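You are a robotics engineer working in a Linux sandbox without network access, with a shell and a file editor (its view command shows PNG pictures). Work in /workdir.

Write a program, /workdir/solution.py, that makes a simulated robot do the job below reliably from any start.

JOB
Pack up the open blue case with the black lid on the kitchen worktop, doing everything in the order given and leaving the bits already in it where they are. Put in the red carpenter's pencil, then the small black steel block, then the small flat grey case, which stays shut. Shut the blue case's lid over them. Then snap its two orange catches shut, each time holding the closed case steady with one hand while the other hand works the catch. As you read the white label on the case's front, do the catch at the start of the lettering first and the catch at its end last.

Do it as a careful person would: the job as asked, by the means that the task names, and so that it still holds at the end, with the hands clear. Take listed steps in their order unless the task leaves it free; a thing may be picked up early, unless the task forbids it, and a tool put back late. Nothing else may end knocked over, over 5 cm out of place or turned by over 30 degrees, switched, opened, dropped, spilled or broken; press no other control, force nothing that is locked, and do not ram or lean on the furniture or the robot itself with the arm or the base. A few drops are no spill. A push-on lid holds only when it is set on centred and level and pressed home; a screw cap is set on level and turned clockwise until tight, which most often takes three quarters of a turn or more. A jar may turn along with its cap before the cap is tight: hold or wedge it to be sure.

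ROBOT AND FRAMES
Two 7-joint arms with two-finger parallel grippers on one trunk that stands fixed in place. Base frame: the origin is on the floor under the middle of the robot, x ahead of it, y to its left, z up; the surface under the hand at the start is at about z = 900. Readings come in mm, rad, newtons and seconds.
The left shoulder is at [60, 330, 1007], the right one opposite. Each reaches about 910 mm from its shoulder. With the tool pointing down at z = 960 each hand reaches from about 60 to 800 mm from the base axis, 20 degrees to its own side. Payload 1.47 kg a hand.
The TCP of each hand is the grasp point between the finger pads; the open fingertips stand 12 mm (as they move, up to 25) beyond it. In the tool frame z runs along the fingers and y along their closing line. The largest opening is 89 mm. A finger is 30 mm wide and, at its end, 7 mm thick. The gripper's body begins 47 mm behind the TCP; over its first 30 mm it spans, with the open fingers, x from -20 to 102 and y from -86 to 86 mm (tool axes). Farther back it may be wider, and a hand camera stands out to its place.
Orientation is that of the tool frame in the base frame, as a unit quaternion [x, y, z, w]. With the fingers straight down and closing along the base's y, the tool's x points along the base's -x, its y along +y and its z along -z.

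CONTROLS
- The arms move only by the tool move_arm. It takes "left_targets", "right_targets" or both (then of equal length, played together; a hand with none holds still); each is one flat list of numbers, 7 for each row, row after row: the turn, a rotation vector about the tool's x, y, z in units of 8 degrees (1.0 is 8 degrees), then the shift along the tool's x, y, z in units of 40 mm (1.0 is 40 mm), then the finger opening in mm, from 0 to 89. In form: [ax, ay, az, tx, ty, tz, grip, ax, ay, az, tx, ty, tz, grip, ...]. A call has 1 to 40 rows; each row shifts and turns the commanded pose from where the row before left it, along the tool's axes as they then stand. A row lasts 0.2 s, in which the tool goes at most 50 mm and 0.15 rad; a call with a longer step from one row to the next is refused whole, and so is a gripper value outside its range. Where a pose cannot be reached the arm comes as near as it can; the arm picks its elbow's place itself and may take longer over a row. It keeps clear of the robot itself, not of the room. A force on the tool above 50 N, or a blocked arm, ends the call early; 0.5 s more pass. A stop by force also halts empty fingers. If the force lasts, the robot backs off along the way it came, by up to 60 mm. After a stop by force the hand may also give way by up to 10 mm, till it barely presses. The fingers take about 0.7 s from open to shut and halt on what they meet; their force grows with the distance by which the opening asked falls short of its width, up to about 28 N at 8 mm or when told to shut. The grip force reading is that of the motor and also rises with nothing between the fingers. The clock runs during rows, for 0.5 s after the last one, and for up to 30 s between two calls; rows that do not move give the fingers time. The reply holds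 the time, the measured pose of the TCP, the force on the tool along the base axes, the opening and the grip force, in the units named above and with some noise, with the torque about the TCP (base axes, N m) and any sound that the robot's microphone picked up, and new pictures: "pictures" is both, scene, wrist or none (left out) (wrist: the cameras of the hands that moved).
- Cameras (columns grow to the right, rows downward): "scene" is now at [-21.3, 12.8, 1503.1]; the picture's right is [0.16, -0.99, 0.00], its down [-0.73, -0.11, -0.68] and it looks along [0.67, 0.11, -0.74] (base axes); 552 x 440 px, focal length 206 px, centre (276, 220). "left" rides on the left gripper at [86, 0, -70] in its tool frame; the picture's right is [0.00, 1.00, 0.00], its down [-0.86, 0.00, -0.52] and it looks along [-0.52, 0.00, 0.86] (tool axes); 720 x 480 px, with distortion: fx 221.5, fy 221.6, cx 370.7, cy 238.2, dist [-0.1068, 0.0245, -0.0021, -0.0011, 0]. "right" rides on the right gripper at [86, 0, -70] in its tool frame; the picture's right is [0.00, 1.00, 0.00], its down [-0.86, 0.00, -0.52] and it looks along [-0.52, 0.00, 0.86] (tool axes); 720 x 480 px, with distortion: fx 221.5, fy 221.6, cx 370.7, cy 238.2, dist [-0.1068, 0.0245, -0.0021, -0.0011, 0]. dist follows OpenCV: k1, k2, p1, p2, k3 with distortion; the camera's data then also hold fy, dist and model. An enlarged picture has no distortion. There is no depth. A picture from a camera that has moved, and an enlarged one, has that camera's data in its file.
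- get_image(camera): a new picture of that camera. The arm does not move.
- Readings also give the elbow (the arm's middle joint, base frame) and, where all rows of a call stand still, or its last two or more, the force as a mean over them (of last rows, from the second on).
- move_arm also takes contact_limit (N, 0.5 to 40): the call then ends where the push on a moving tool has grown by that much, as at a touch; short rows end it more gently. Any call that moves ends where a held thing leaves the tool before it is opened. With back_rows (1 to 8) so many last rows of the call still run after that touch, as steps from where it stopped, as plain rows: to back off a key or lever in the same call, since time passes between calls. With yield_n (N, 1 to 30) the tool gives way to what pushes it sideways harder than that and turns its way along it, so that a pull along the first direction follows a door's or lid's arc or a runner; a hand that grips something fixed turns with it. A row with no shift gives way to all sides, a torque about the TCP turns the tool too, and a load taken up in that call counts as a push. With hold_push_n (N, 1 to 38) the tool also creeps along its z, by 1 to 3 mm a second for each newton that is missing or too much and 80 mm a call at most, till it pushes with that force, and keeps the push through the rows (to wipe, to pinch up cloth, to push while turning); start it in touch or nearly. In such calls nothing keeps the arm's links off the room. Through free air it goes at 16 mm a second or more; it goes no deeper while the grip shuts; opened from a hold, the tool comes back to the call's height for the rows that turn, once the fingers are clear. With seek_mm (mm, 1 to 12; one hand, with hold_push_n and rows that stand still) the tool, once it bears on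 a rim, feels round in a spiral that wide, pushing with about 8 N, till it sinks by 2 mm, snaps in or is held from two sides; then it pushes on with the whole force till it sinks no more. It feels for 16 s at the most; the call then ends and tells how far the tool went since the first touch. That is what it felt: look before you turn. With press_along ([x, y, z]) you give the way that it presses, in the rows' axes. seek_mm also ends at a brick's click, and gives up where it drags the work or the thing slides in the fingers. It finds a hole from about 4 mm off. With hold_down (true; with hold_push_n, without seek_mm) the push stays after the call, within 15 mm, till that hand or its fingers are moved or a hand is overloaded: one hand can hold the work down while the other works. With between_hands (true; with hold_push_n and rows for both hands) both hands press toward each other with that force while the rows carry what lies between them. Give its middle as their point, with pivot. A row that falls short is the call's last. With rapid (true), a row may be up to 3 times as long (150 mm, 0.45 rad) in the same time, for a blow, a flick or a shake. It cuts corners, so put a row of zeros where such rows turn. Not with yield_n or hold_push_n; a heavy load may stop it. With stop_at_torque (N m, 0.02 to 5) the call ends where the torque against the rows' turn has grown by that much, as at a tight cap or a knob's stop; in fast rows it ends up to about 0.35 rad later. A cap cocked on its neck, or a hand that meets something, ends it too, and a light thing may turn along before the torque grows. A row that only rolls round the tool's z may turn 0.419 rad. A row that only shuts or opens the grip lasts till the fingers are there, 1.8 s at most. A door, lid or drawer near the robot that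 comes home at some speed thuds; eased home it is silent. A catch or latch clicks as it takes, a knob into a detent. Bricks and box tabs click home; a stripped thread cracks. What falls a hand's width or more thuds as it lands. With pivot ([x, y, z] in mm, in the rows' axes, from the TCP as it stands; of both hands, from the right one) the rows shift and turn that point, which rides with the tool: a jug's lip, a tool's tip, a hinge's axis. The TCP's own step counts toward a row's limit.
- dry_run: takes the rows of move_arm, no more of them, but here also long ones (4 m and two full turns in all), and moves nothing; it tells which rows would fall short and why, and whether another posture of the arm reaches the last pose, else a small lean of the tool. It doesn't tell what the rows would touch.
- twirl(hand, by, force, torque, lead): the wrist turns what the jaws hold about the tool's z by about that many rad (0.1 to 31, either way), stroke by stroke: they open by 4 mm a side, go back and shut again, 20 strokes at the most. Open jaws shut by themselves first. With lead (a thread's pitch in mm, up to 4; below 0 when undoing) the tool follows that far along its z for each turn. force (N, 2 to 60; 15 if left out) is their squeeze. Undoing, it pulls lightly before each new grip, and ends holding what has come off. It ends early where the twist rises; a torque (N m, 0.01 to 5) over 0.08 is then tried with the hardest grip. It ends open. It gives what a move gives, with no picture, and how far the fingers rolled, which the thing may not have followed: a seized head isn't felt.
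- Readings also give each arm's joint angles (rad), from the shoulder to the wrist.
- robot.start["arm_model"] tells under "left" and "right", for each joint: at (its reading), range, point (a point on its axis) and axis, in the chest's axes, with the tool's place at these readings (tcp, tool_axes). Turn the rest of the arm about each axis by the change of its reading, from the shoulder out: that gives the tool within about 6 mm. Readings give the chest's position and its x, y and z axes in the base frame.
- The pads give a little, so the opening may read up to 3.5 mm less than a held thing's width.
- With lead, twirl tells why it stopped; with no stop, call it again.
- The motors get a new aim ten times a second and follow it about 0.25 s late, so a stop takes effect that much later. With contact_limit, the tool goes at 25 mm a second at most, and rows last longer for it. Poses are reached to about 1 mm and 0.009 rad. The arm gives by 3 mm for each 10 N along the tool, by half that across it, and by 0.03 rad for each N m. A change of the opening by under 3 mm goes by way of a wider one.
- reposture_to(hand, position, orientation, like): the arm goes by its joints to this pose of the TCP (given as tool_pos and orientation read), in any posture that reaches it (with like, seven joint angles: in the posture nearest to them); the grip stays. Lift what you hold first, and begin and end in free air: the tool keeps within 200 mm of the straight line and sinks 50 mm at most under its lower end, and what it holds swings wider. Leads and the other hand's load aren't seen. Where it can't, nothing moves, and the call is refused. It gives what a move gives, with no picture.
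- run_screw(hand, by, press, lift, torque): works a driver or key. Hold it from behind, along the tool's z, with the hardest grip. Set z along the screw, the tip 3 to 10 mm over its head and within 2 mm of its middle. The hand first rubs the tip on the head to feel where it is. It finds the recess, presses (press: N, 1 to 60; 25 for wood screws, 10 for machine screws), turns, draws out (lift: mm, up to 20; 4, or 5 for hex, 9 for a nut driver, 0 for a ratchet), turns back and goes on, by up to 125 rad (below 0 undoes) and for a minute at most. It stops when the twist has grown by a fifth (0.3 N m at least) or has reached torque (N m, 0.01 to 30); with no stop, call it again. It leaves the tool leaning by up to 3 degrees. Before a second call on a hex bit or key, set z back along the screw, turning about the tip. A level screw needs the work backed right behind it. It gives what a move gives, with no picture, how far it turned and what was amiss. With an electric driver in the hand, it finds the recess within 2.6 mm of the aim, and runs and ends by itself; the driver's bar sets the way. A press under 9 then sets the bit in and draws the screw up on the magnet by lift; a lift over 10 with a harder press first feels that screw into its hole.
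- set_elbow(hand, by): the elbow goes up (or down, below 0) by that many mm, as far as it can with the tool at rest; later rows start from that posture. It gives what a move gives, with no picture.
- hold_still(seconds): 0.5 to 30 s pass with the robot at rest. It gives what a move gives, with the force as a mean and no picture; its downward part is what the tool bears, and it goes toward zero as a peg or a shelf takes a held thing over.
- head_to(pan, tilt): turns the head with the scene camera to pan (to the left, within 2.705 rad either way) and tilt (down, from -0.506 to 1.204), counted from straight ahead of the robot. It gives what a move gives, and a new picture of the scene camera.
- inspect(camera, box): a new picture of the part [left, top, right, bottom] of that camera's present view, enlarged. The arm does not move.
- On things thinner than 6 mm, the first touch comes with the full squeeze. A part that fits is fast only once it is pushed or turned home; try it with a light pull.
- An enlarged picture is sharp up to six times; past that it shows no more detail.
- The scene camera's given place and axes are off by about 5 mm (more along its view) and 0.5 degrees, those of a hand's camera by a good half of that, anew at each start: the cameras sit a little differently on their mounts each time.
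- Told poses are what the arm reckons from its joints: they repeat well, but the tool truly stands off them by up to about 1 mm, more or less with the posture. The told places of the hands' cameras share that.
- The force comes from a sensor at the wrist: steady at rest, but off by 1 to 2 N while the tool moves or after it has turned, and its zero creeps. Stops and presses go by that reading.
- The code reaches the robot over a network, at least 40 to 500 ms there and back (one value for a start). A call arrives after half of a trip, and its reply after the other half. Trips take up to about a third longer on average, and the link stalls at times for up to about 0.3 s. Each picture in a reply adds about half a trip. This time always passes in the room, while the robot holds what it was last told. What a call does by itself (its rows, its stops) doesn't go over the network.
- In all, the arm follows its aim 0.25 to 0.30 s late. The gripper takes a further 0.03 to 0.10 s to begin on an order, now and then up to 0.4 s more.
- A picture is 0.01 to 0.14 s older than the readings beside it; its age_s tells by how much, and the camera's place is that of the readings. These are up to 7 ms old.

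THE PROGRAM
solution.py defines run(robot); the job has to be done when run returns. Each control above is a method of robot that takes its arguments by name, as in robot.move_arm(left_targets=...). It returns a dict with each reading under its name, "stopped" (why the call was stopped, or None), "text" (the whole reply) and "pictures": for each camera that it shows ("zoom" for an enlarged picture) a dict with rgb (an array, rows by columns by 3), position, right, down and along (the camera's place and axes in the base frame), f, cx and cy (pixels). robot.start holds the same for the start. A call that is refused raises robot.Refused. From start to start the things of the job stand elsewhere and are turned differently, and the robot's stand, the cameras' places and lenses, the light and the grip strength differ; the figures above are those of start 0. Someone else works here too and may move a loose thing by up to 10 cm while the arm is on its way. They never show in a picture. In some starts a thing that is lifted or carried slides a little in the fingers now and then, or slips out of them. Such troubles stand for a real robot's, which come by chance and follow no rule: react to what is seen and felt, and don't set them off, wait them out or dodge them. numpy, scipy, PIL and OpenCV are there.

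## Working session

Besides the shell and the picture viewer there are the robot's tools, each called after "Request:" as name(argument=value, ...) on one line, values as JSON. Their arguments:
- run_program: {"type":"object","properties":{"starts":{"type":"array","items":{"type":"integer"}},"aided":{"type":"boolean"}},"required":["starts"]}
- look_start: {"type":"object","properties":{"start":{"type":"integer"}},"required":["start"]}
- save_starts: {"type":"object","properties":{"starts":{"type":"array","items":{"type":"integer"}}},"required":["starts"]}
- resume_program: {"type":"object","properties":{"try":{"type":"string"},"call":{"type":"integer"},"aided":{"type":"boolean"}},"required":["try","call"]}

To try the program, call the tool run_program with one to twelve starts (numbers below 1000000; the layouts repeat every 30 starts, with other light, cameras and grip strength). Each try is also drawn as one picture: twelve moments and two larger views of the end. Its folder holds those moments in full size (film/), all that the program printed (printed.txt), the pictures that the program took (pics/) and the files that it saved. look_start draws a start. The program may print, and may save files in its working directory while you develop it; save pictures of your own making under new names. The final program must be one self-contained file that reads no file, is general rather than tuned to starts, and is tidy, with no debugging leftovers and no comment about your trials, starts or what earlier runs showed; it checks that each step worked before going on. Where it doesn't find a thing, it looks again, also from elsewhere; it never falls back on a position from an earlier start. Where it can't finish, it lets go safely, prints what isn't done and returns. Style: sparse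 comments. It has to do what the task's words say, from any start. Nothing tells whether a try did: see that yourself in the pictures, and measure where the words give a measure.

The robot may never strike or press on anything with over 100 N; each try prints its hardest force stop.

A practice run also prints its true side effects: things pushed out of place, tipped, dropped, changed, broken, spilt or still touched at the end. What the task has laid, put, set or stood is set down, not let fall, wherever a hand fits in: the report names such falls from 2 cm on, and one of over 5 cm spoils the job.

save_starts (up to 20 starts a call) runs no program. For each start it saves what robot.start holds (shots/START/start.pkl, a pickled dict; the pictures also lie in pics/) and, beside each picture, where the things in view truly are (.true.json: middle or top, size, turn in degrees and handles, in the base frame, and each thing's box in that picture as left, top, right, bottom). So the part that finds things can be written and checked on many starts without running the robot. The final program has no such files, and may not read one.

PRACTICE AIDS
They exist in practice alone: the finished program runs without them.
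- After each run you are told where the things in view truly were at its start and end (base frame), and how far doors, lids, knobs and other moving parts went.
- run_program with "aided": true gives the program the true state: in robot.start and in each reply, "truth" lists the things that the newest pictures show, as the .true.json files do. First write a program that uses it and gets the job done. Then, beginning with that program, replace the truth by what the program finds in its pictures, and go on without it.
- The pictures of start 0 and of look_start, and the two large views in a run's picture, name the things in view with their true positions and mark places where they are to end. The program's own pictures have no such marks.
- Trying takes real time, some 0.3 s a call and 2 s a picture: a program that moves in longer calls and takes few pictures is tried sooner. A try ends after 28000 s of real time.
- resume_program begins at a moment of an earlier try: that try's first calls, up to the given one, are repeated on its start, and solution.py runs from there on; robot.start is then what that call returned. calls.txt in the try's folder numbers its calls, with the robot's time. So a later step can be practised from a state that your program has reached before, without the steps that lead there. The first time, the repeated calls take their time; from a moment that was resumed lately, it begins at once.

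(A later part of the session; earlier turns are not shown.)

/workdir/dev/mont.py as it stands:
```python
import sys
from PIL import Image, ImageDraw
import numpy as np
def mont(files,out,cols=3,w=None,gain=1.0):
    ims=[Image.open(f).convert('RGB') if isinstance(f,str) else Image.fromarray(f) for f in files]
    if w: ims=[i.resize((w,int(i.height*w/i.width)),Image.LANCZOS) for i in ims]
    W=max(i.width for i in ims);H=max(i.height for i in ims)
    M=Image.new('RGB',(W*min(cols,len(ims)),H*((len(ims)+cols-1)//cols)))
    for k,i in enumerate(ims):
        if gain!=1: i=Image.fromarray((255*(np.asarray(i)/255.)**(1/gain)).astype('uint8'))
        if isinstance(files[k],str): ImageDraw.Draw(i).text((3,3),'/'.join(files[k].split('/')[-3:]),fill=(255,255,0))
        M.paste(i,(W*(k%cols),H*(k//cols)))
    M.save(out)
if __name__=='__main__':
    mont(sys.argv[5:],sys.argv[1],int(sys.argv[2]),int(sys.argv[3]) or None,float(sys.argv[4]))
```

View /workdir/dev/m.png

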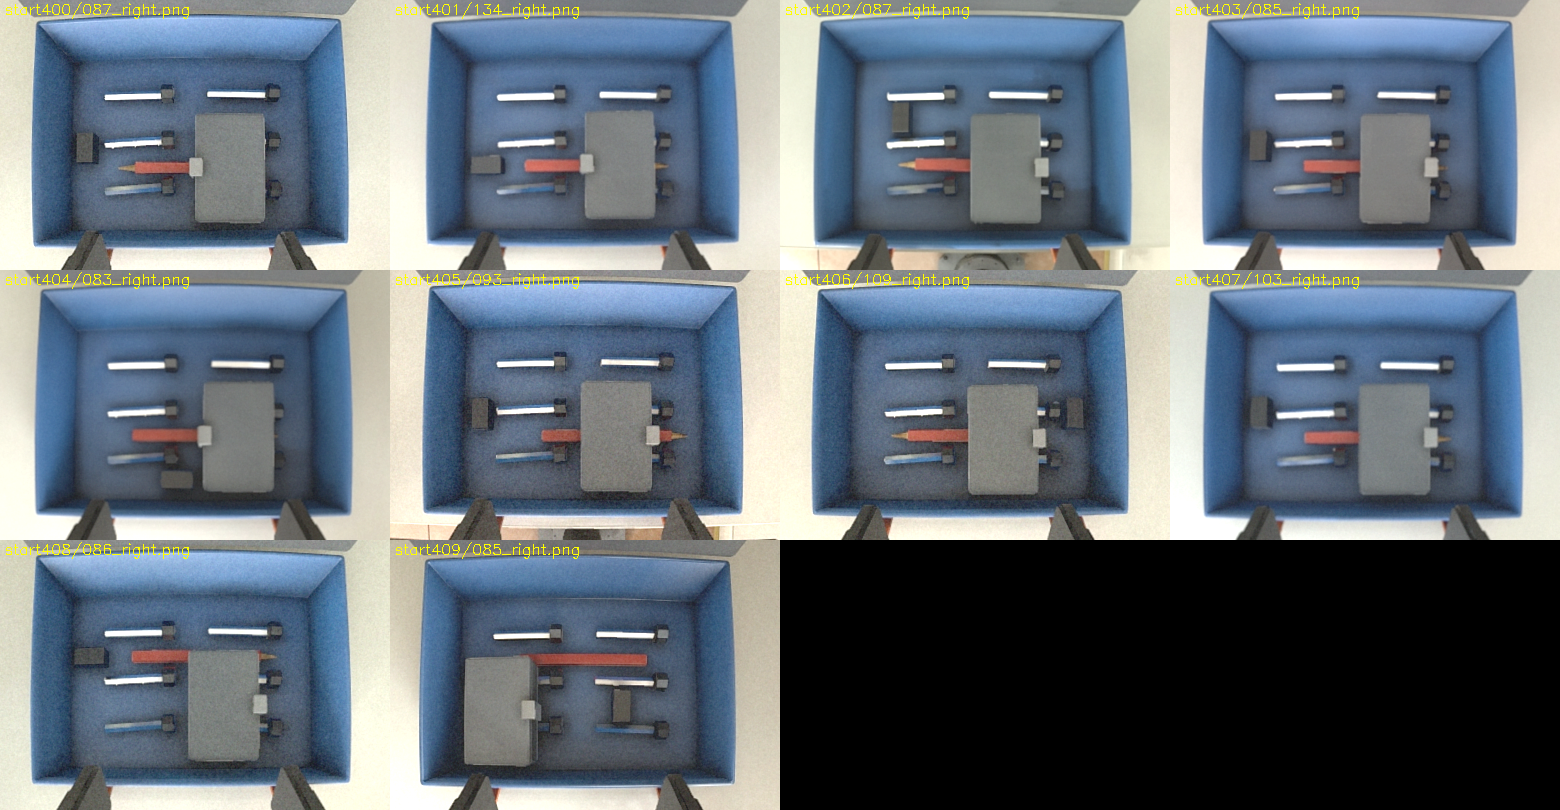

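```bash
cd /workdir/dev; A=../runs/026_start401/pics; B=../runs/026_start407/pics; python3 mont.py m.png 3 620 1.0 $A/053_right.png $A/057_right.png $A/070_right.png $A/074_right.png $A/097_right.png $A/111_right.png $B/044_right.png $B/059_right.png $B/063_right.png
```

```text
(no output)
```

View /workdir/dev/m.png

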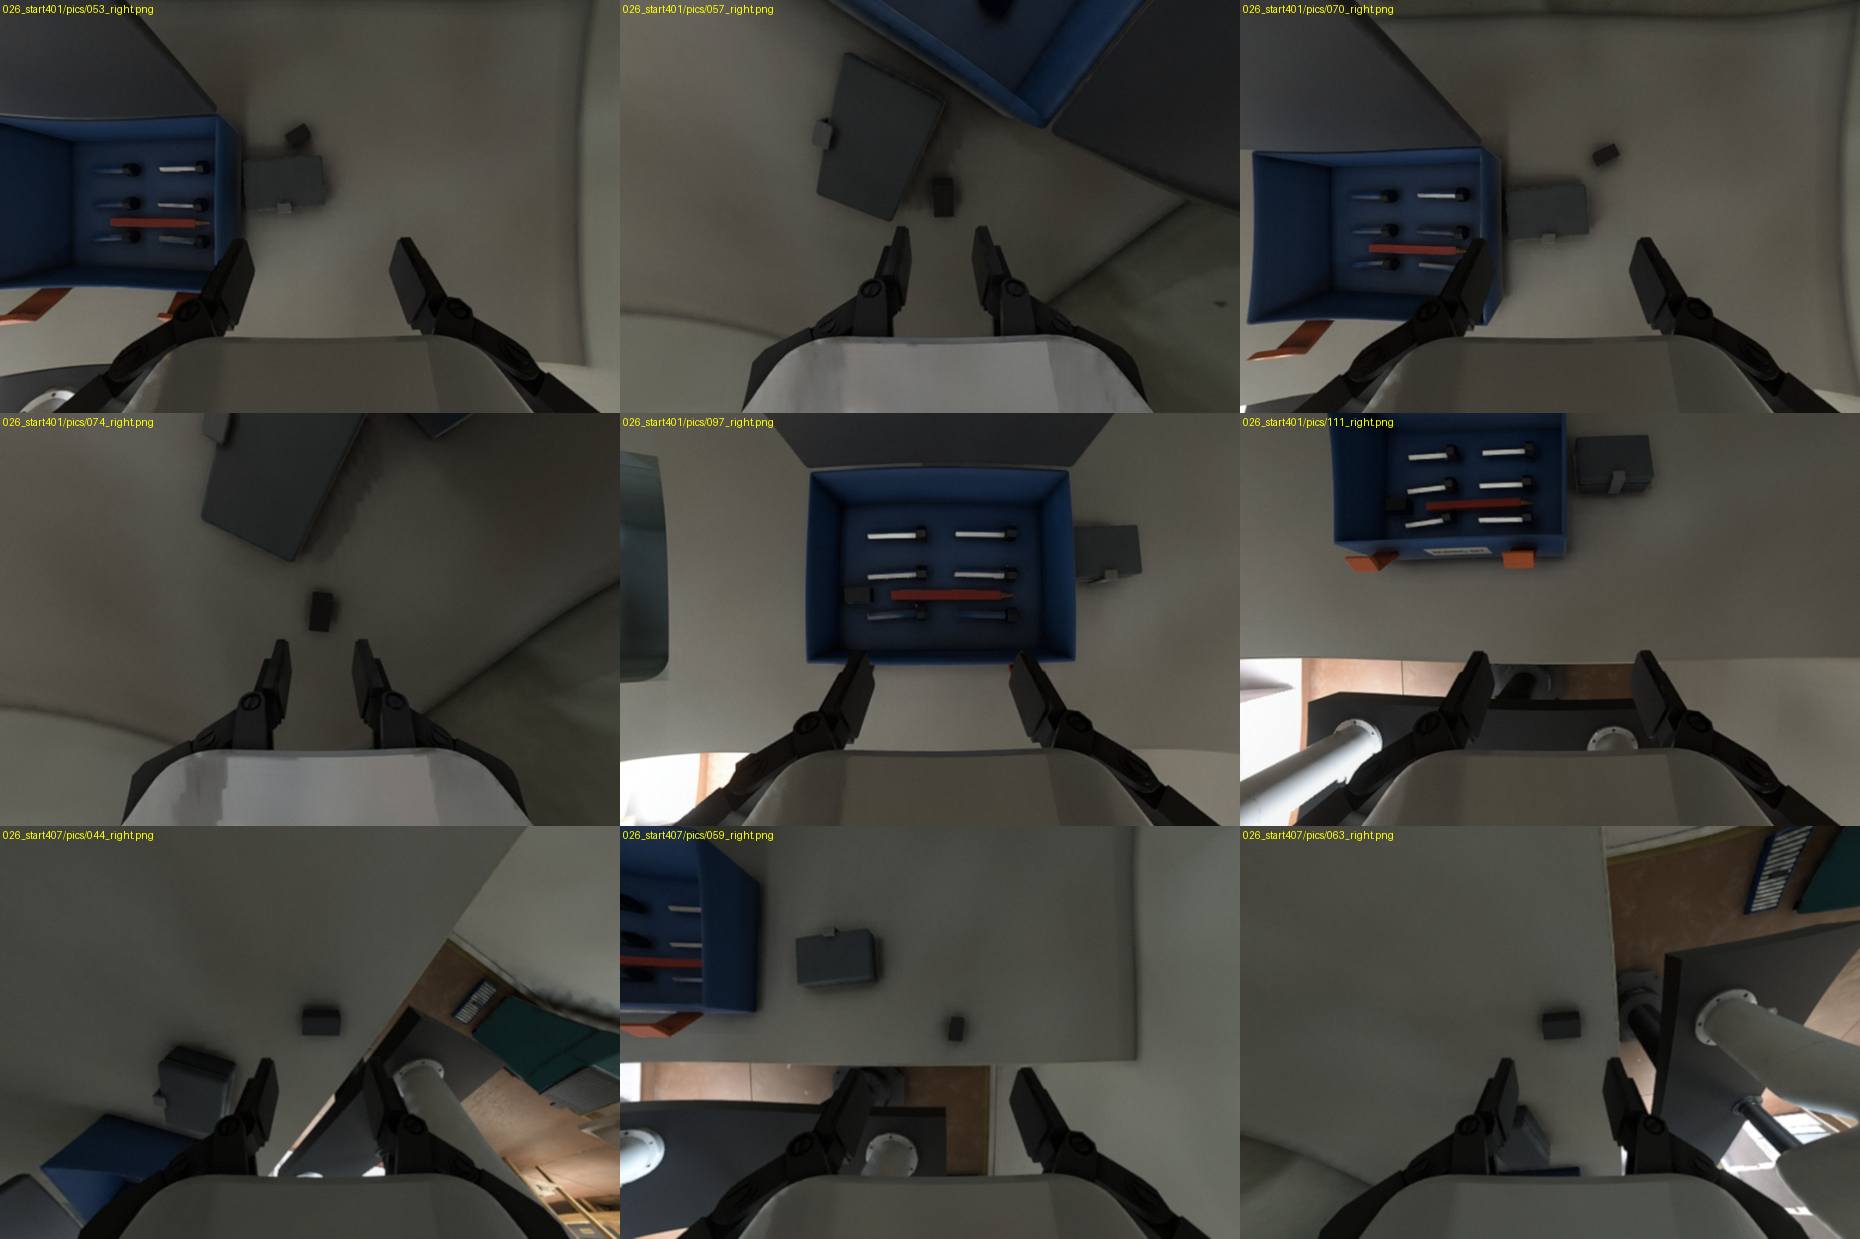

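Request:
run_program(starts=[410,411,412,413,414,415,416,417,418,419])

```text
start 410: the program ran to its end; ended at 272 s after 123 calls; force stops 0; side effects: none; picture: runs/027_start410/film.png
truly, at the start (base frame, mm): carpenter pencil middle [610.0, 344.0, 904.0], turned 105.0 degrees; boring bit case top [465.0, 50.0, 905.0], turned -90.0 degrees; steel spacer middle [382.0, -279.0, 909.0], turned -98.0 degrees; driver bit case middle [487.0, -220.0, 911.0], turned -64.0 degrees; boring bit case lid middle [587.0, 50.0, 1085.0], turned to 95.0 degrees (shut 0.0, open 105.0); boring bit case middle [465.0, 50.0, 935.0], turned -90.0 degrees; left case catch middle [333.0, 146.0, 966.0], turned to 45.0 degrees (shut 0.0, open 80.0); right case catch middle [333.0, -46.0, 966.0], turned to 45.0 degrees (shut 0.0, open 80.0); work glove middle [643.0, -199.0, 1463.0]; boring bit middle [409.0, -11.0, 916.0], turned -92.0 degrees; boring bit middle [410.0, 109.0, 916.0], turned -86.0 degrees; driver bit case catch middle [453.0, -236.0, 928.0], turned to -0.0 degrees (shut 0.0, open 80.0); driver bit case lid middle [487.0, -220.0, 929.0], turned to -0.0 degrees (shut 0.0, open 105.0); boring bit middle [465.0, -10.0, 916.0], turned -92.0 degrees; boring bit middle [465.0, 109.0, 916.0], turned -88.0 degrees
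truly, at the end (base frame, mm): boring bit case lid middle [465.0, 50.0, 977.0], turned to -0.0 degrees (shut 0.0, open 105.0); boring bit case middle [466.0, 50.0, 935.0], turned -90.0 degrees; left case catch middle [352.0, 146.0, 973.0], turned to -0.0 degrees (shut 0.0, open 80.0); right case catch middle [352.0, -46.0, 973.0], turned to 0.0 degrees (shut 0.0, open 80.0); screw clamp middle [599.0, 338.0, 1471.0], turned -90.0 degrees; clamp pad middle [629.0, 338.0, 1455.0], slid to 0.1 (shut -12.0, open 8.0); clamp arm middle [591.0, 338.0, 1499.0], slid to 0.0 (shut -31.0, open 55.0); screw clamp middle [599.0, 692.0, 1476.0], turned -90.0 degrees
truly, parts that move: boring bit case lid turns from 0 (shut) to 105 (open) degrees: 95 at the start, -0 to 95.1 on the way, -0 at the end; left case catch turns from 0 (shut) to 80 (open) degrees: 45 at the start, 0 to 45.2 on the way, -0 at the end; right case catch turns from 0 (shut) to 80 (open) degrees: 45 at the start, 0 to 45.3 on the way, 0 at the end; driver bit case catch turns from 0 (shut) to 80 (open) degrees: -0 at the start, -0 to -0 on the way, -0 at the end; driver bit case lid turns from 0 (shut) to 105 (open) degrees: -0 at the start, -0 to -0 on the way, -0 at the end; dishwasher start button slides from 0 (shut) to 4 (open) mm: -0 at the start, -0 to -0 on the way, -0 at the end; clamp pad slides from -12 (shut) to 8 (open) mm: 0.1 at the start, 0.1 to 0.1 on the way, 0.1 at the end; clamp arm slides from -31 (shut) to 55 (open) mm: 0 at the start, 0 to 0 on the way, 0 at the end
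The case is packed and latched.

start 411: the program ran to its end; ended at 246 s after 120 calls; force stops 0; side effects: none; picture: runs/027_start411/film.png
truly, at the start (base frame, mm): carpenter pencil middle [488.0, 395.0, 904.0], turned 102.0 degrees; boring bit case top [480.0, 122.0, 905.0], turned -88.0 degrees; steel spacer middle [485.0, -278.0, 909.0], turned 65.0 degrees; driver bit case middle [496.0, -149.0, 911.0], turned -87.0 degrees; boring bit case lid middle [602.0, 127.0, 1085.0], turned to 95.0 degrees (shut 0.0, open 105.0); boring bit case middle [480.0, 122.0, 935.0], turned -88.0 degrees; left case catch middle [344.0, 213.0, 966.0], turned to 45.0 degrees (shut 0.0, open 80.0); right case catch middle [352.0, 21.0, 966.0], turned to 45.0 degrees (shut 0.0, open 80.0); driver bit case catch middle [459.0, -151.0, 928.0], turned to -0.0 degrees (shut 0.0, open 80.0); driver bit case lid middle [496.0, -149.0, 929.0], turned to -0.0 degrees (shut 0.0, open 105.0); boring bit middle [427.0, 59.0, 916.0], turned -90.0 degrees; boring bit middle [423.0, 179.0, 916.0], turned -84.0 degrees
truly, at the end (base frame, mm): boring bit case lid middle [480.0, 122.0, 977.0], turned to -0.0 degrees (shut 0.0, open 105.0); boring bit case middle [481.0, 122.0, 935.0], turned -88.0 degrees; left case catch middle [363.0, 214.0, 973.0], turned to -0.0 degrees (shut 0.0, open 80.0); right case catch middle [371.0, 22.0, 973.0], turned to 0.1 degrees (shut 0.0, open 80.0); screw clamp middle [699.0, 388.0, 1471.0], turned -90.0 degrees
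truly, parts that move: boring bit case lid turns from 0 (shut) to 105 (open) degrees: 95 at the start, -0 to 95.1 on the way, -0 at the end; left case catch turns from 0 (shut) to 80 (open) degrees: 45 at the start, 0 to 45.1 on the way, -0 at the end; right case catch turns from 0 (shut) to 80 (open) degrees: 45 at the start, 0.1 to 45.2 on the way, 0.1 at the end; driver bit case catch turns from 0 (shut) to 80 (open) degrees: -0 at the start, -0 to -0 on the way, -0 at the end; driver bit case lid turns from 0 (shut) to 105 (open) degrees: -0 at the start, -0 to -0 on the way, -0 at the end; dishwasher start button slides from 0 (shut) to 4 (open) mm: -0 at the start, -0 to -0 on the way, -0 at the end
The case is packed and latched.

start 412: the program ran to its end; ended at 294 s after 138 calls; force stops 0; side effects: none; picture: runs/027_start412/film.png
truly, at the start (base frame, mm): carpenter pencil middle [411.0, 339.0, 904.0], turned 52.0 degrees; boring bit case top [640.0, 158.0, 905.0], turned -90.0 degrees; steel spacer middle [405.0, -48.0, 909.0], turned -35.0 degrees; driver bit case middle [636.0, -204.0, 911.0], turned -59.0 degrees; boring bit case lid middle [762.0, 158.0, 1085.0], turned to 95.0 degrees (shut 0.0, open 105.0); boring bit case middle [640.0, 158.0, 935.0], turned -90.0 degrees; left case catch middle [508.0, 254.0, 966.0], turned to 45.0 degrees (shut 0.0, open 80.0); right case catch middle [508.0, 62.0, 966.0], turned to 45.0 degrees (shut 0.0, open 80.0)
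truly, at the end (base frame, mm): boring bit case lid middle [640.0, 158.0, 977.0], turned to -0.0 degrees (shut 0.0, open 105.0); boring bit case middle [641.0, 158.0, 935.0], turned -90.0 degrees; left case catch middle [527.0, 254.0, 973.0], turned to -0.0 degrees (shut 0.0, open 80.0); right case catch middle [527.0, 62.0, 973.0], turned to 0.1 degrees (shut 0.0, open 80.0); screw clamp middle [699.0, 338.0, 1471.0], turned -90.0 degrees
truly, parts that move: boring bit case lid turns from 0 (shut) to 105 (open) degrees: 95 at the start, -0 to 95.1 on the way, -0 at the end; left case catch turns from 0 (shut) to 80 (open) degrees: 45 at the start, 0 to 45.1 on the way, -0 at the end; right case catch turns from 0 (shut) to 80 (open) degrees: 45 at the start, 0.1 to 45.2 on the way, 0.1 at the end; driver bit case catch turns from 0 (shut) to 80 (open) degrees: -0 at the start, -0 to -0 on the way, -0 at the end; driver bit case lid turns from 0 (shut) to 105 (open) degrees: -0 at the start, -0 to -0 on the way, -0 at the end
the right hand was stopped: stopped in row 22 (right hand): the held thing left the tool; the commanded pose is now the measured one
The case is packed and latched.

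start 413: the program ran to its end; ended at 291 s after 129 calls; force stops 0; side effects: none; picture: runs/027_start413/film.png
truly, at the start (base frame, mm): carpenter pencil middle [454.0, 407.0, 904.0], turned 112.0 degrees; boring bit case top [440.0, 100.0, 905.0], turned -90.0 degrees; steel spacer middle [548.0, -105.0, 909.0], turned 131.0 degrees; driver bit case middle [449.0, -199.0, 911.0], turned -113.0 degrees; boring bit case lid middle [562.0, 100.0, 1085.0], turned to 95.0 degrees (shut 0.0, open 105.0); boring bit case middle [440.0, 100.0, 935.0], turned -90.0 degrees; left case catch middle [308.0, 196.0, 966.0], turned to 45.0 degrees (shut 0.0, open 80.0); right case catch middle [308.0, 4.0, 966.0], turned to 45.0 degrees (shut 0.0, open 80.0); work glove middle [693.0, -149.0, 1463.0]; boring bit middle [384.0, 39.0, 916.0], turned -92.0 degrees; driver bit case catch middle [415.0, -184.0, 928.0], turned to -0.0 degrees (shut 0.0, open 80.0); boring bit middle [385.0, 159.0, 916.0], turned -86.0 degrees; boring bit middle [440.0, 40.0, 916.0], turned -92.0 degrees; driver bit case lid middle [449.0, -199.0, 929.0], turned to -0.0 degrees (shut 0.0, open 105.0); boring bit middle [440.0, 159.0, 916.0], turned -88.0 degrees; boring bit middle [496.0, 38.0, 916.0], turned -91.0 degrees
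truly, at the end (base frame, mm): boring bit case lid middle [440.0, 100.0, 977.0], turned to -0.0 degrees (shut 0.0, open 105.0); boring bit case middle [441.0, 100.0, 935.0], turned -90.0 degrees; left case catch middle [327.0, 196.0, 973.0], turned to -0.0 degrees (shut 0.0, open 80.0); right case catch middle [327.0, 4.0, 973.0], turned to 0.1 degrees (shut 0.0, open 80.0); screw clamp middle [649.0, 388.0, 1471.0], turned -90.0 degrees
truly, parts that move: boring bit case lid turns from 0 (shut) to 105 (open) degrees: 95 at the start, -0 to 95.1 on the way, -0 at the end; left case catch turns from 0 (shut) to 80 (open) degrees: 45 at the start, 0 to 45.1 on the way, -0 at the end; right case catch turns from 0 (shut) to 80 (open) degrees: 45 at the start, 0.1 to 45.2 on the way, 0.1 at the end; driver bit case catch turns from 0 (shut) to 80 (open) degrees: -0 at the start, -0 to -0 on the way, -0 at the end; driver bit case lid turns from 0 (shut) to 105 (open) degrees: -0 at the start, -0 to -0 on the way, -0 at the end
The case is packed and latched.

start 414: the program ran to its end; ended at 330 s after 145 calls; force stops 0; side effects: none; picture: runs/027_start414/film.png
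truly, at the start (base frame, mm): carpenter pencil middle [394.0, 380.0, 904.0], turned -3.0 degrees; boring bit case top [606.0, 100.0, 905.0], turned -90.0 degrees; steel spacer middle [506.0, -304.0, 909.0], turned 112.0 degrees; driver bit case middle [611.0, -214.0, 911.0], turned -92.0 degrees; boring bit case lid middle [728.0, 100.0, 1085.0], turned to 95.0 degrees (shut 0.0, open 105.0); boring bit case middle [606.0, 100.0, 935.0], turned -90.0 degrees; left case catch middle [474.0, 196.0, 966.0], turned to 45.0 degrees (shut 0.0, open 80.0); right case catch middle [474.0, 4.0, 966.0], turned to 45.0 degrees (shut 0.0, open 80.0); work glove middle [643.0, -149.0, 1463.0]; screw clamp middle [599.0, 388.0, 1471.0], turned -90.0 degrees
truly, at the end (base frame, mm): boring bit case lid middle [606.0, 100.0, 977.0], turned to -0.0 degrees (shut 0.0, open 105.0); boring bit case middle [607.0, 100.0, 935.0], turned -90.0 degrees; left case catch middle [493.0, 196.0, 973.0], turned to -0.0 degrees (shut 0.0, open 80.0); right case catch middle [493.0, 4.0, 973.0], turned to 0.1 degrees (shut 0.0, open 80.0); screw clamp middle [599.0, 388.0, 1471.0], turned -90.0 degrees; clamp pad middle [629.0, 388.0, 1455.0], slid to 0.1 (shut -12.0, open 8.0); clamp arm middle [591.0, 388.0, 1499.0], slid to 0.0 (shut -31.0, open 55.0)
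truly, parts that move: boring bit case lid turns from 0 (shut) to 105 (open) degrees: 95 at the start, -0 to 95.1 on the way, -0 at the end; left case catch turns from 0 (shut) to 80 (open) degrees: 45 at the start, 0 to 45.2 on the way, -0 at the end; right case catch turns from 0 (shut) to 80 (open) degrees: 45 at the start, 0.1 to 45.3 on the way, 0.1 at the end; driver bit case catch turns from 0 (shut) to 80 (open) degrees: -0 at the start, -0 to -0 on the way, -0 at the end; driver bit case lid turns from 0 (shut) to 105 (open) degrees: -0 at the start, -0 to -0 on the way, -0 at the end; dishwasher start button slides from 0 (shut) to 4 (open) mm: -0 at the start, -0 to -0 on the way, -0 at the end; clamp pad slides from -12 (shut) to 8 (open) mm: 0.1 at the start, 0.1 to 0.1 on the way, 0.1 at the end; clamp arm slides from -31 (shut) to 55 (open) mm: 0 at the start, 0 to 0 on the way, 0 at the end
the fingers missed the steel block
The case is packed and latched.

start 415: the program ran to its end; ended at 248 s after 121 calls; force stops 0; side effects: none; picture: runs/027_start415/film.png
truly, at the start (base frame, mm): carpenter pencil middle [470.0, 363.0, 904.0], turned -154.0 degrees; boring bit case top [478.0, 50.0, 905.0], turned -90.0 degrees; steel spacer middle [579.0, -243.0, 909.0], turned 17.0 degrees; driver bit case middle [465.0, -235.0, 911.0], turned 105.0 degrees; boring bit case lid middle [600.0, 50.0, 1085.0], turned to 95.0 degrees (shut 0.0, open 105.0); boring bit case middle [478.0, 50.0, 935.0], turned -90.0 degrees; left case catch middle [346.0, 146.0, 966.0], turned to 45.0 degrees (shut 0.0, open 80.0); right case catch middle [346.0, -46.0, 966.0], turned to 45.0 degrees (shut 0.0, open 80.0); screw clamp middle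 [649.0, 338.0, 1471.0], turned -90.0 degrees; boring bit middle [422.0, -11.0, 916.0], turned -92.0 degrees; boring bit middle [423.0, 109.0, 916.0], turned -86.0 degrees; driver bit case lid middle [465.0, -235.0, 929.0], turned to -0.0 degrees (shut 0.0, open 105.0); boring bit middle [478.0, -10.0, 916.0], turned -92.0 degrees
truly, at the end (base frame, mm): boring bit case lid middle [478.0, 50.0, 977.0], turned to -0.0 degrees (shut 0.0, open 105.0); boring bit case middle [479.0, 50.0, 935.0], turned -90.0 degrees; left case catch middle [365.0, 146.0, 973.0], turned to -0.0 degrees (shut 0.0, open 80.0); right case catch middle [365.0, -46.0, 973.0], turned to 0.1 degrees (shut 0.0, open 80.0); screw clamp middle [649.0, 338.0, 1471.0], turned -90.0 degrees
truly, parts that move: boring bit case lid turns from 0 (shut) to 105 (open) degrees: 95 at the start, -0 to 95.1 on the way, -0 at the end; left case catch turns from 0 (shut) to 80 (open) degrees: 45 at the start, 0 to 45.2 on the way, -0 at the end; right case catch turns from 0 (shut) to 80 (open) degrees: 45 at the start, 0.1 to 45.2 on the way, 0.1 at the end; driver bit case lid turns from 0 (shut) to 105 (open) degrees: -0 at the start, -0 to -0 on the way, -0 at the end; driver bit case catch turns from 0 (shut) to 80 (open) degrees: -0 at the start, -0 to -0 on the way, -0 at the end; dishwasher start button slides from 0 (shut) to 4 (open) mm: -0 at the start, -0 to -0 on the way, -0 at the end
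The case is packed and latched.

start 416: the program ran to its end; ended at 281 s after 125 calls; force stops 0; side effects: none; picture: runs/027_start416/film.png
truly, at the start (base frame, mm): carpenter pencil middle [600.0, 422.0, 904.0], turned 151.0 degrees; boring bit case top [563.0, -25.0, 905.0], turned -91.0 degrees; steel spacer middle [441.0, -246.0, 909.0], turned 107.0 degrees; driver bit case middle [542.0, -283.0, 911.0], turned 72.0 degrees; boring bit case lid middle [685.0, -27.0, 1085.0], turned to 95.0 degrees (shut 0.0, open 105.0); boring bit case middle [563.0, -25.0, 935.0], turned -91.0 degrees; left case catch middle [432.0, 73.0, 966.0], turned to 45.0 degrees (shut 0.0, open 80.0); right case catch middle [430.0, -119.0, 966.0], turned to 45.0 degrees (shut 0.0, open 80.0); work glove middle [643.0, -149.0, 1463.0]; screw clamp middle [599.0, 388.0, 1471.0], turned -90.0 degrees; clamp arm middle [591.0, 388.0, 1499.0], slid to 0.0 (shut -31.0, open 55.0)
truly, at the end (base frame, mm): boring bit case lid middle [563.0, -25.0, 977.0], turned to -0.0 degrees (shut 0.0, open 105.0); boring bit case middle [564.0, -25.0, 935.0], turned -91.0 degrees; left case catch middle [451.0, 72.0, 973.0], turned to -0.0 degrees (shut 0.0, open 80.0); right case catch middle [449.0, -120.0, 973.0], turned to 0.0 degrees (shut 0.0, open 80.0); screw clamp middle [599.0, 388.0, 1471.0], turned -90.0 degrees; clamp pad middle [629.0, 388.0, 1455.0], slid to 0.1 (shut -12.0, open 8.0); clamp arm middle [591.0, 388.0, 1499.0], slid to 0.0 (shut -31.0, open 55.0)
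truly, parts that move: boring bit case lid turns from 0 (shut) to 105 (open) degrees: 95 at the start, -0 to 95.1 on the way, -0 at the end; left case catch turns from 0 (shut) to 80 (open) degrees: 45 at the start, 0 to 45.2 on the way, -0 at the end; right case catch turns from 0 (shut) to 80 (open) degrees: 45 at the start, 0 to 45.2 on the way, 0 at the end; clamp arm slides from -31 (shut) to 55 (open) mm: 0 at the start, 0 to 0 on the way, 0 at the end; clamp pad slides from -12 (shut) to 8 (open) mm: 0.1 at the start, 0.1 to 0.1 on the way, 0.1 at the end; driver bit case lid turns from 0 (shut) to 105 (open) degrees: -0 at the start, -0 to -0 on the way, -0 at the end; driver bit case catch turns from 0 (shut) to 80 (open) degrees: -0 at the start, -0 to -0 on the way, -0 at the end; dishwasher start button slides from 0 (shut) to 4 (open) mm: -0 at the start, -0 to -0 on the way, -0 at the end
The case is packed and latched.

start 417: the program ran to its end; ended at 293 s after 136 calls; force stops 0; side effects: none; picture: runs/027_start417/film.png
truly, at the start (base frame, mm): carpenter pencil middle [310.0, 275.0, 904.0], turned -130.0 degrees; boring bit case top [537.0, 13.0, 905.0], turned -83.0 degrees; steel spacer middle [342.0, -403.0, 909.0], turned -6.0 degrees; driver bit case middle [496.0, -297.0, 911.0], turned 110.0 degrees; boring bit case lid middle [659.0, 28.0, 1085.0], turned to 95.0 degrees (shut 0.0, open 105.0); boring bit case middle [537.0, 13.0, 935.0], turned -83.0 degrees; left case catch middle [394.0, 92.0, 966.0], turned to 45.0 degrees (shut 0.0, open 80.0); right case catch middle [418.0, -98.0, 966.0], turned to 45.0 degrees (shut 0.0, open 80.0); screw clamp middle [599.0, 288.0, 1471.0], turned -90.0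 degrees; work glove middle [643.0, -249.0, 1463.0]; boring bit middle [476.0, 65.0, 916.0], turned -79.0 degrees
truly, at the end (base frame, mm): boring bit case lid middle [537.0, 13.0, 977.0], turned to -0.0 degrees (shut 0.0, open 105.0); boring bit case middle [538.0, 13.0, 935.0], turned -83.0 degrees; left case catch middle [413.0, 94.0, 973.0], turned to -0.0 degrees (shut 0.0, open 80.0); right case catch middle [437.0, -96.0, 973.0], turned to 0.0 degrees (shut 0.0, open 80.0); screw clamp middle [599.0, 288.0, 1471.0], turned -90.0 degrees; screw clamp middle [599.0, 642.0, 1476.0], turned -90.0 degrees; clamp pad middle [628.0, 288.0, 1455.0], slid to 0.1 (shut -12.0, open 8.0); work glove middle [643.0, -249.0, 1463.0]
truly, parts that move: boring bit case lid turns from 0 (shut) to 105 (open) degrees: 95 at the start, -0 to 95.1 on the way, -0 at the end; left case catch turns from 0 (shut) to 80 (open) degrees: 45 at the start, 0 to 45.2 on the way, -0 at the end; right case catch turns from 0 (shut) to 80 (open) degrees: 45 at the start, 0 to 45.3 on the way, 0 at the end; driver bit case lid turns from 0 (shut) to 105 (open) degrees: -0 at the start, -0 to -0 on the way, -0 at the end; driver bit case catch turns from 0 (shut) to 80 (open) degrees: -0 at the start, -0 to -0 on the way, -0 at the end; clamp pad slides from -12 (shut) to 8 (open) mm: 0.1 at the start, 0.1 to 0.1 on the way, 0.1 at the end
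The case is packed and latched.

start 418: the program ran to its end; ended at 328 s after 146 calls; force stops 0; side effects: none; picture: runs/027_start418/film.png
truly, at the start (base frame, mm): carpenter pencil middle [795.0, 75.0, 904.0], turned -179.0 degrees; boring bit case top [640.0, -144.0, 905.0], turned -90.0 degrees; steel spacer middle [549.0, -505.0, 909.0], turned -166.0 degrees; driver bit case middle [640.0, -523.0, 911.0], turned -122.0 degrees; boring bit case lid middle [762.0, -144.0, 1085.0], turned to 95.0 degrees (shut 0.0, open 105.0); boring bit case middle [640.0, -144.0, 935.0], turned -90.0 degrees; left case catch middle [508.0, -48.0, 966.0], turned to 45.0 degrees (shut 0.0, open 80.0); right case catch middle [508.0, -240.0, 966.0], turned to 45.0 degrees (shut 0.0, open 80.0); screw clamp middle [699.0, 338.0, 1471.0], turned -90.0 degrees; clamp pad middle [728.0, 338.0, 1455.0], slid to 0.1 (shut -12.0, open 8.0)
truly, at the end (base frame, mm): boring bit case lid middle [640.0, -144.0, 977.0], turned to -0.0 degrees (shut 0.0, open 105.0); boring bit case middle [641.0, -144.0, 935.0], turned -90.0 degrees; left case catch middle [527.0, -48.0, 973.0], turned to -0.0 degrees (shut 0.0, open 80.0); right case catch middle [527.0, -240.0, 973.0], turned to 0.0 degrees (shut 0.0, open 80.0); screw clamp middle [699.0, 338.0, 1471.0], turned -90.0 degrees
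truly, parts that move: boring bit case lid turns from 0 (shut) to 105 (open) degrees: 95 at the start, -0 to 95.1 on the way, -0 at the end; left case catch turns from 0 (shut) to 80 (open) degrees: 45 at the start, 0 to 45.2 on the way, -0 at the end; right case catch turns from 0 (shut) to 80 (open) degrees: 45 at the start, 0 to 45.3 on the way, 0 at the end; clamp pad slides from -12 (shut) to 8 (open) mm: 0.1 at the start, 0.1 to 0.1 on the way, 0.1 at the end; driver bit case catch turns from 0 (shut) to 80 (open) degrees: -0 at the start, -0 to -0 on the way, -0 at the end; driver bit case lid turns from 0 (shut) to 105 (open) degrees: -0 at the start, -0 to -0 on the way, -0 at the end
The case is packed and latched.

start 419: the program ran to its end; ended at 288 s after 123 calls; force stops 0; side effects: none; picture: runs/027_start419/film.png
truly, at the start (base frame, mm): carpenter pencil middle [440.0, 122.0, 904.0], turned 75.0 degrees; boring bit case top [642.0, 50.0, 905.0], turned -90.0 degrees; steel spacer middle [545.0, -343.0, 909.0], turned -105.0 degrees; driver bit case middle [640.0, -220.0, 911.0], turned -119.0 degrees; boring bit case lid middle [764.0, 50.0, 1085.0], turned to 95.0 degrees (shut 0.0, open 105.0); boring bit case middle [642.0, 50.0, 935.0], turned -90.0 degrees; left case catch middle [510.0, 146.0, 966.0], turned to 45.0 degrees (shut 0.0, open 80.0); right case catch middle [510.0, -46.0, 966.0], turned to 45.0 degrees (shut 0.0, open 80.0); screw clamp middle [649.0, 338.0, 1471.0], turned -90.0 degrees; work glove middle [693.0, -199.0, 1463.0]
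truly, at the end (base frame, mm): boring bit case lid middle [642.0, 50.0, 977.0], turned to -0.0 degrees (shut 0.0, open 105.0); boring bit case middle [643.0, 50.0, 935.0], turned -90.0 degrees; left case catch middle [529.0, 146.0, 973.0], turned to -0.0 degrees (shut 0.0, open 80.0); right case catch middle [529.0, -46.0, 973.0], turned to 0.0 degrees (shut 0.0, open 80.0); screw clamp middle [649.0, 338.0, 1471.0], turned -90.0 degrees; clamp arm middle [641.0, 338.0, 1499.0], slid to 0.0 (shut -31.0, open 55.0)
truly, parts that move: boring bit case lid turns from 0 (shut) to 105 (open) degrees: 95 at the start, -0 to 95.1 on the way, -0 at the end; left case catch turns from 0 (shut) to 80 (open) degrees: 45 at the start, 0 to 45.2 on the way, -0 at the end; right case catch turns from 0 (shut) to 80 (open) degrees: 45 at the start, 0 to 45.3 on the way, 0 at the end; driver bit case catch turns from 0 (shut) to 80 (open) degrees: -0 at the start, -0 to -0 on the way, -0 at the end; driver bit case lid turns from 0 (shut) to 105 (open) degrees: -0 at the start, -0 to -0 on the way, -0 at the end; clamp arm slides from -31 (shut) to 55 (open) mm: 0 at the start, 0 to 0 on the way, 0 at the end
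The case is packed and latched.
```

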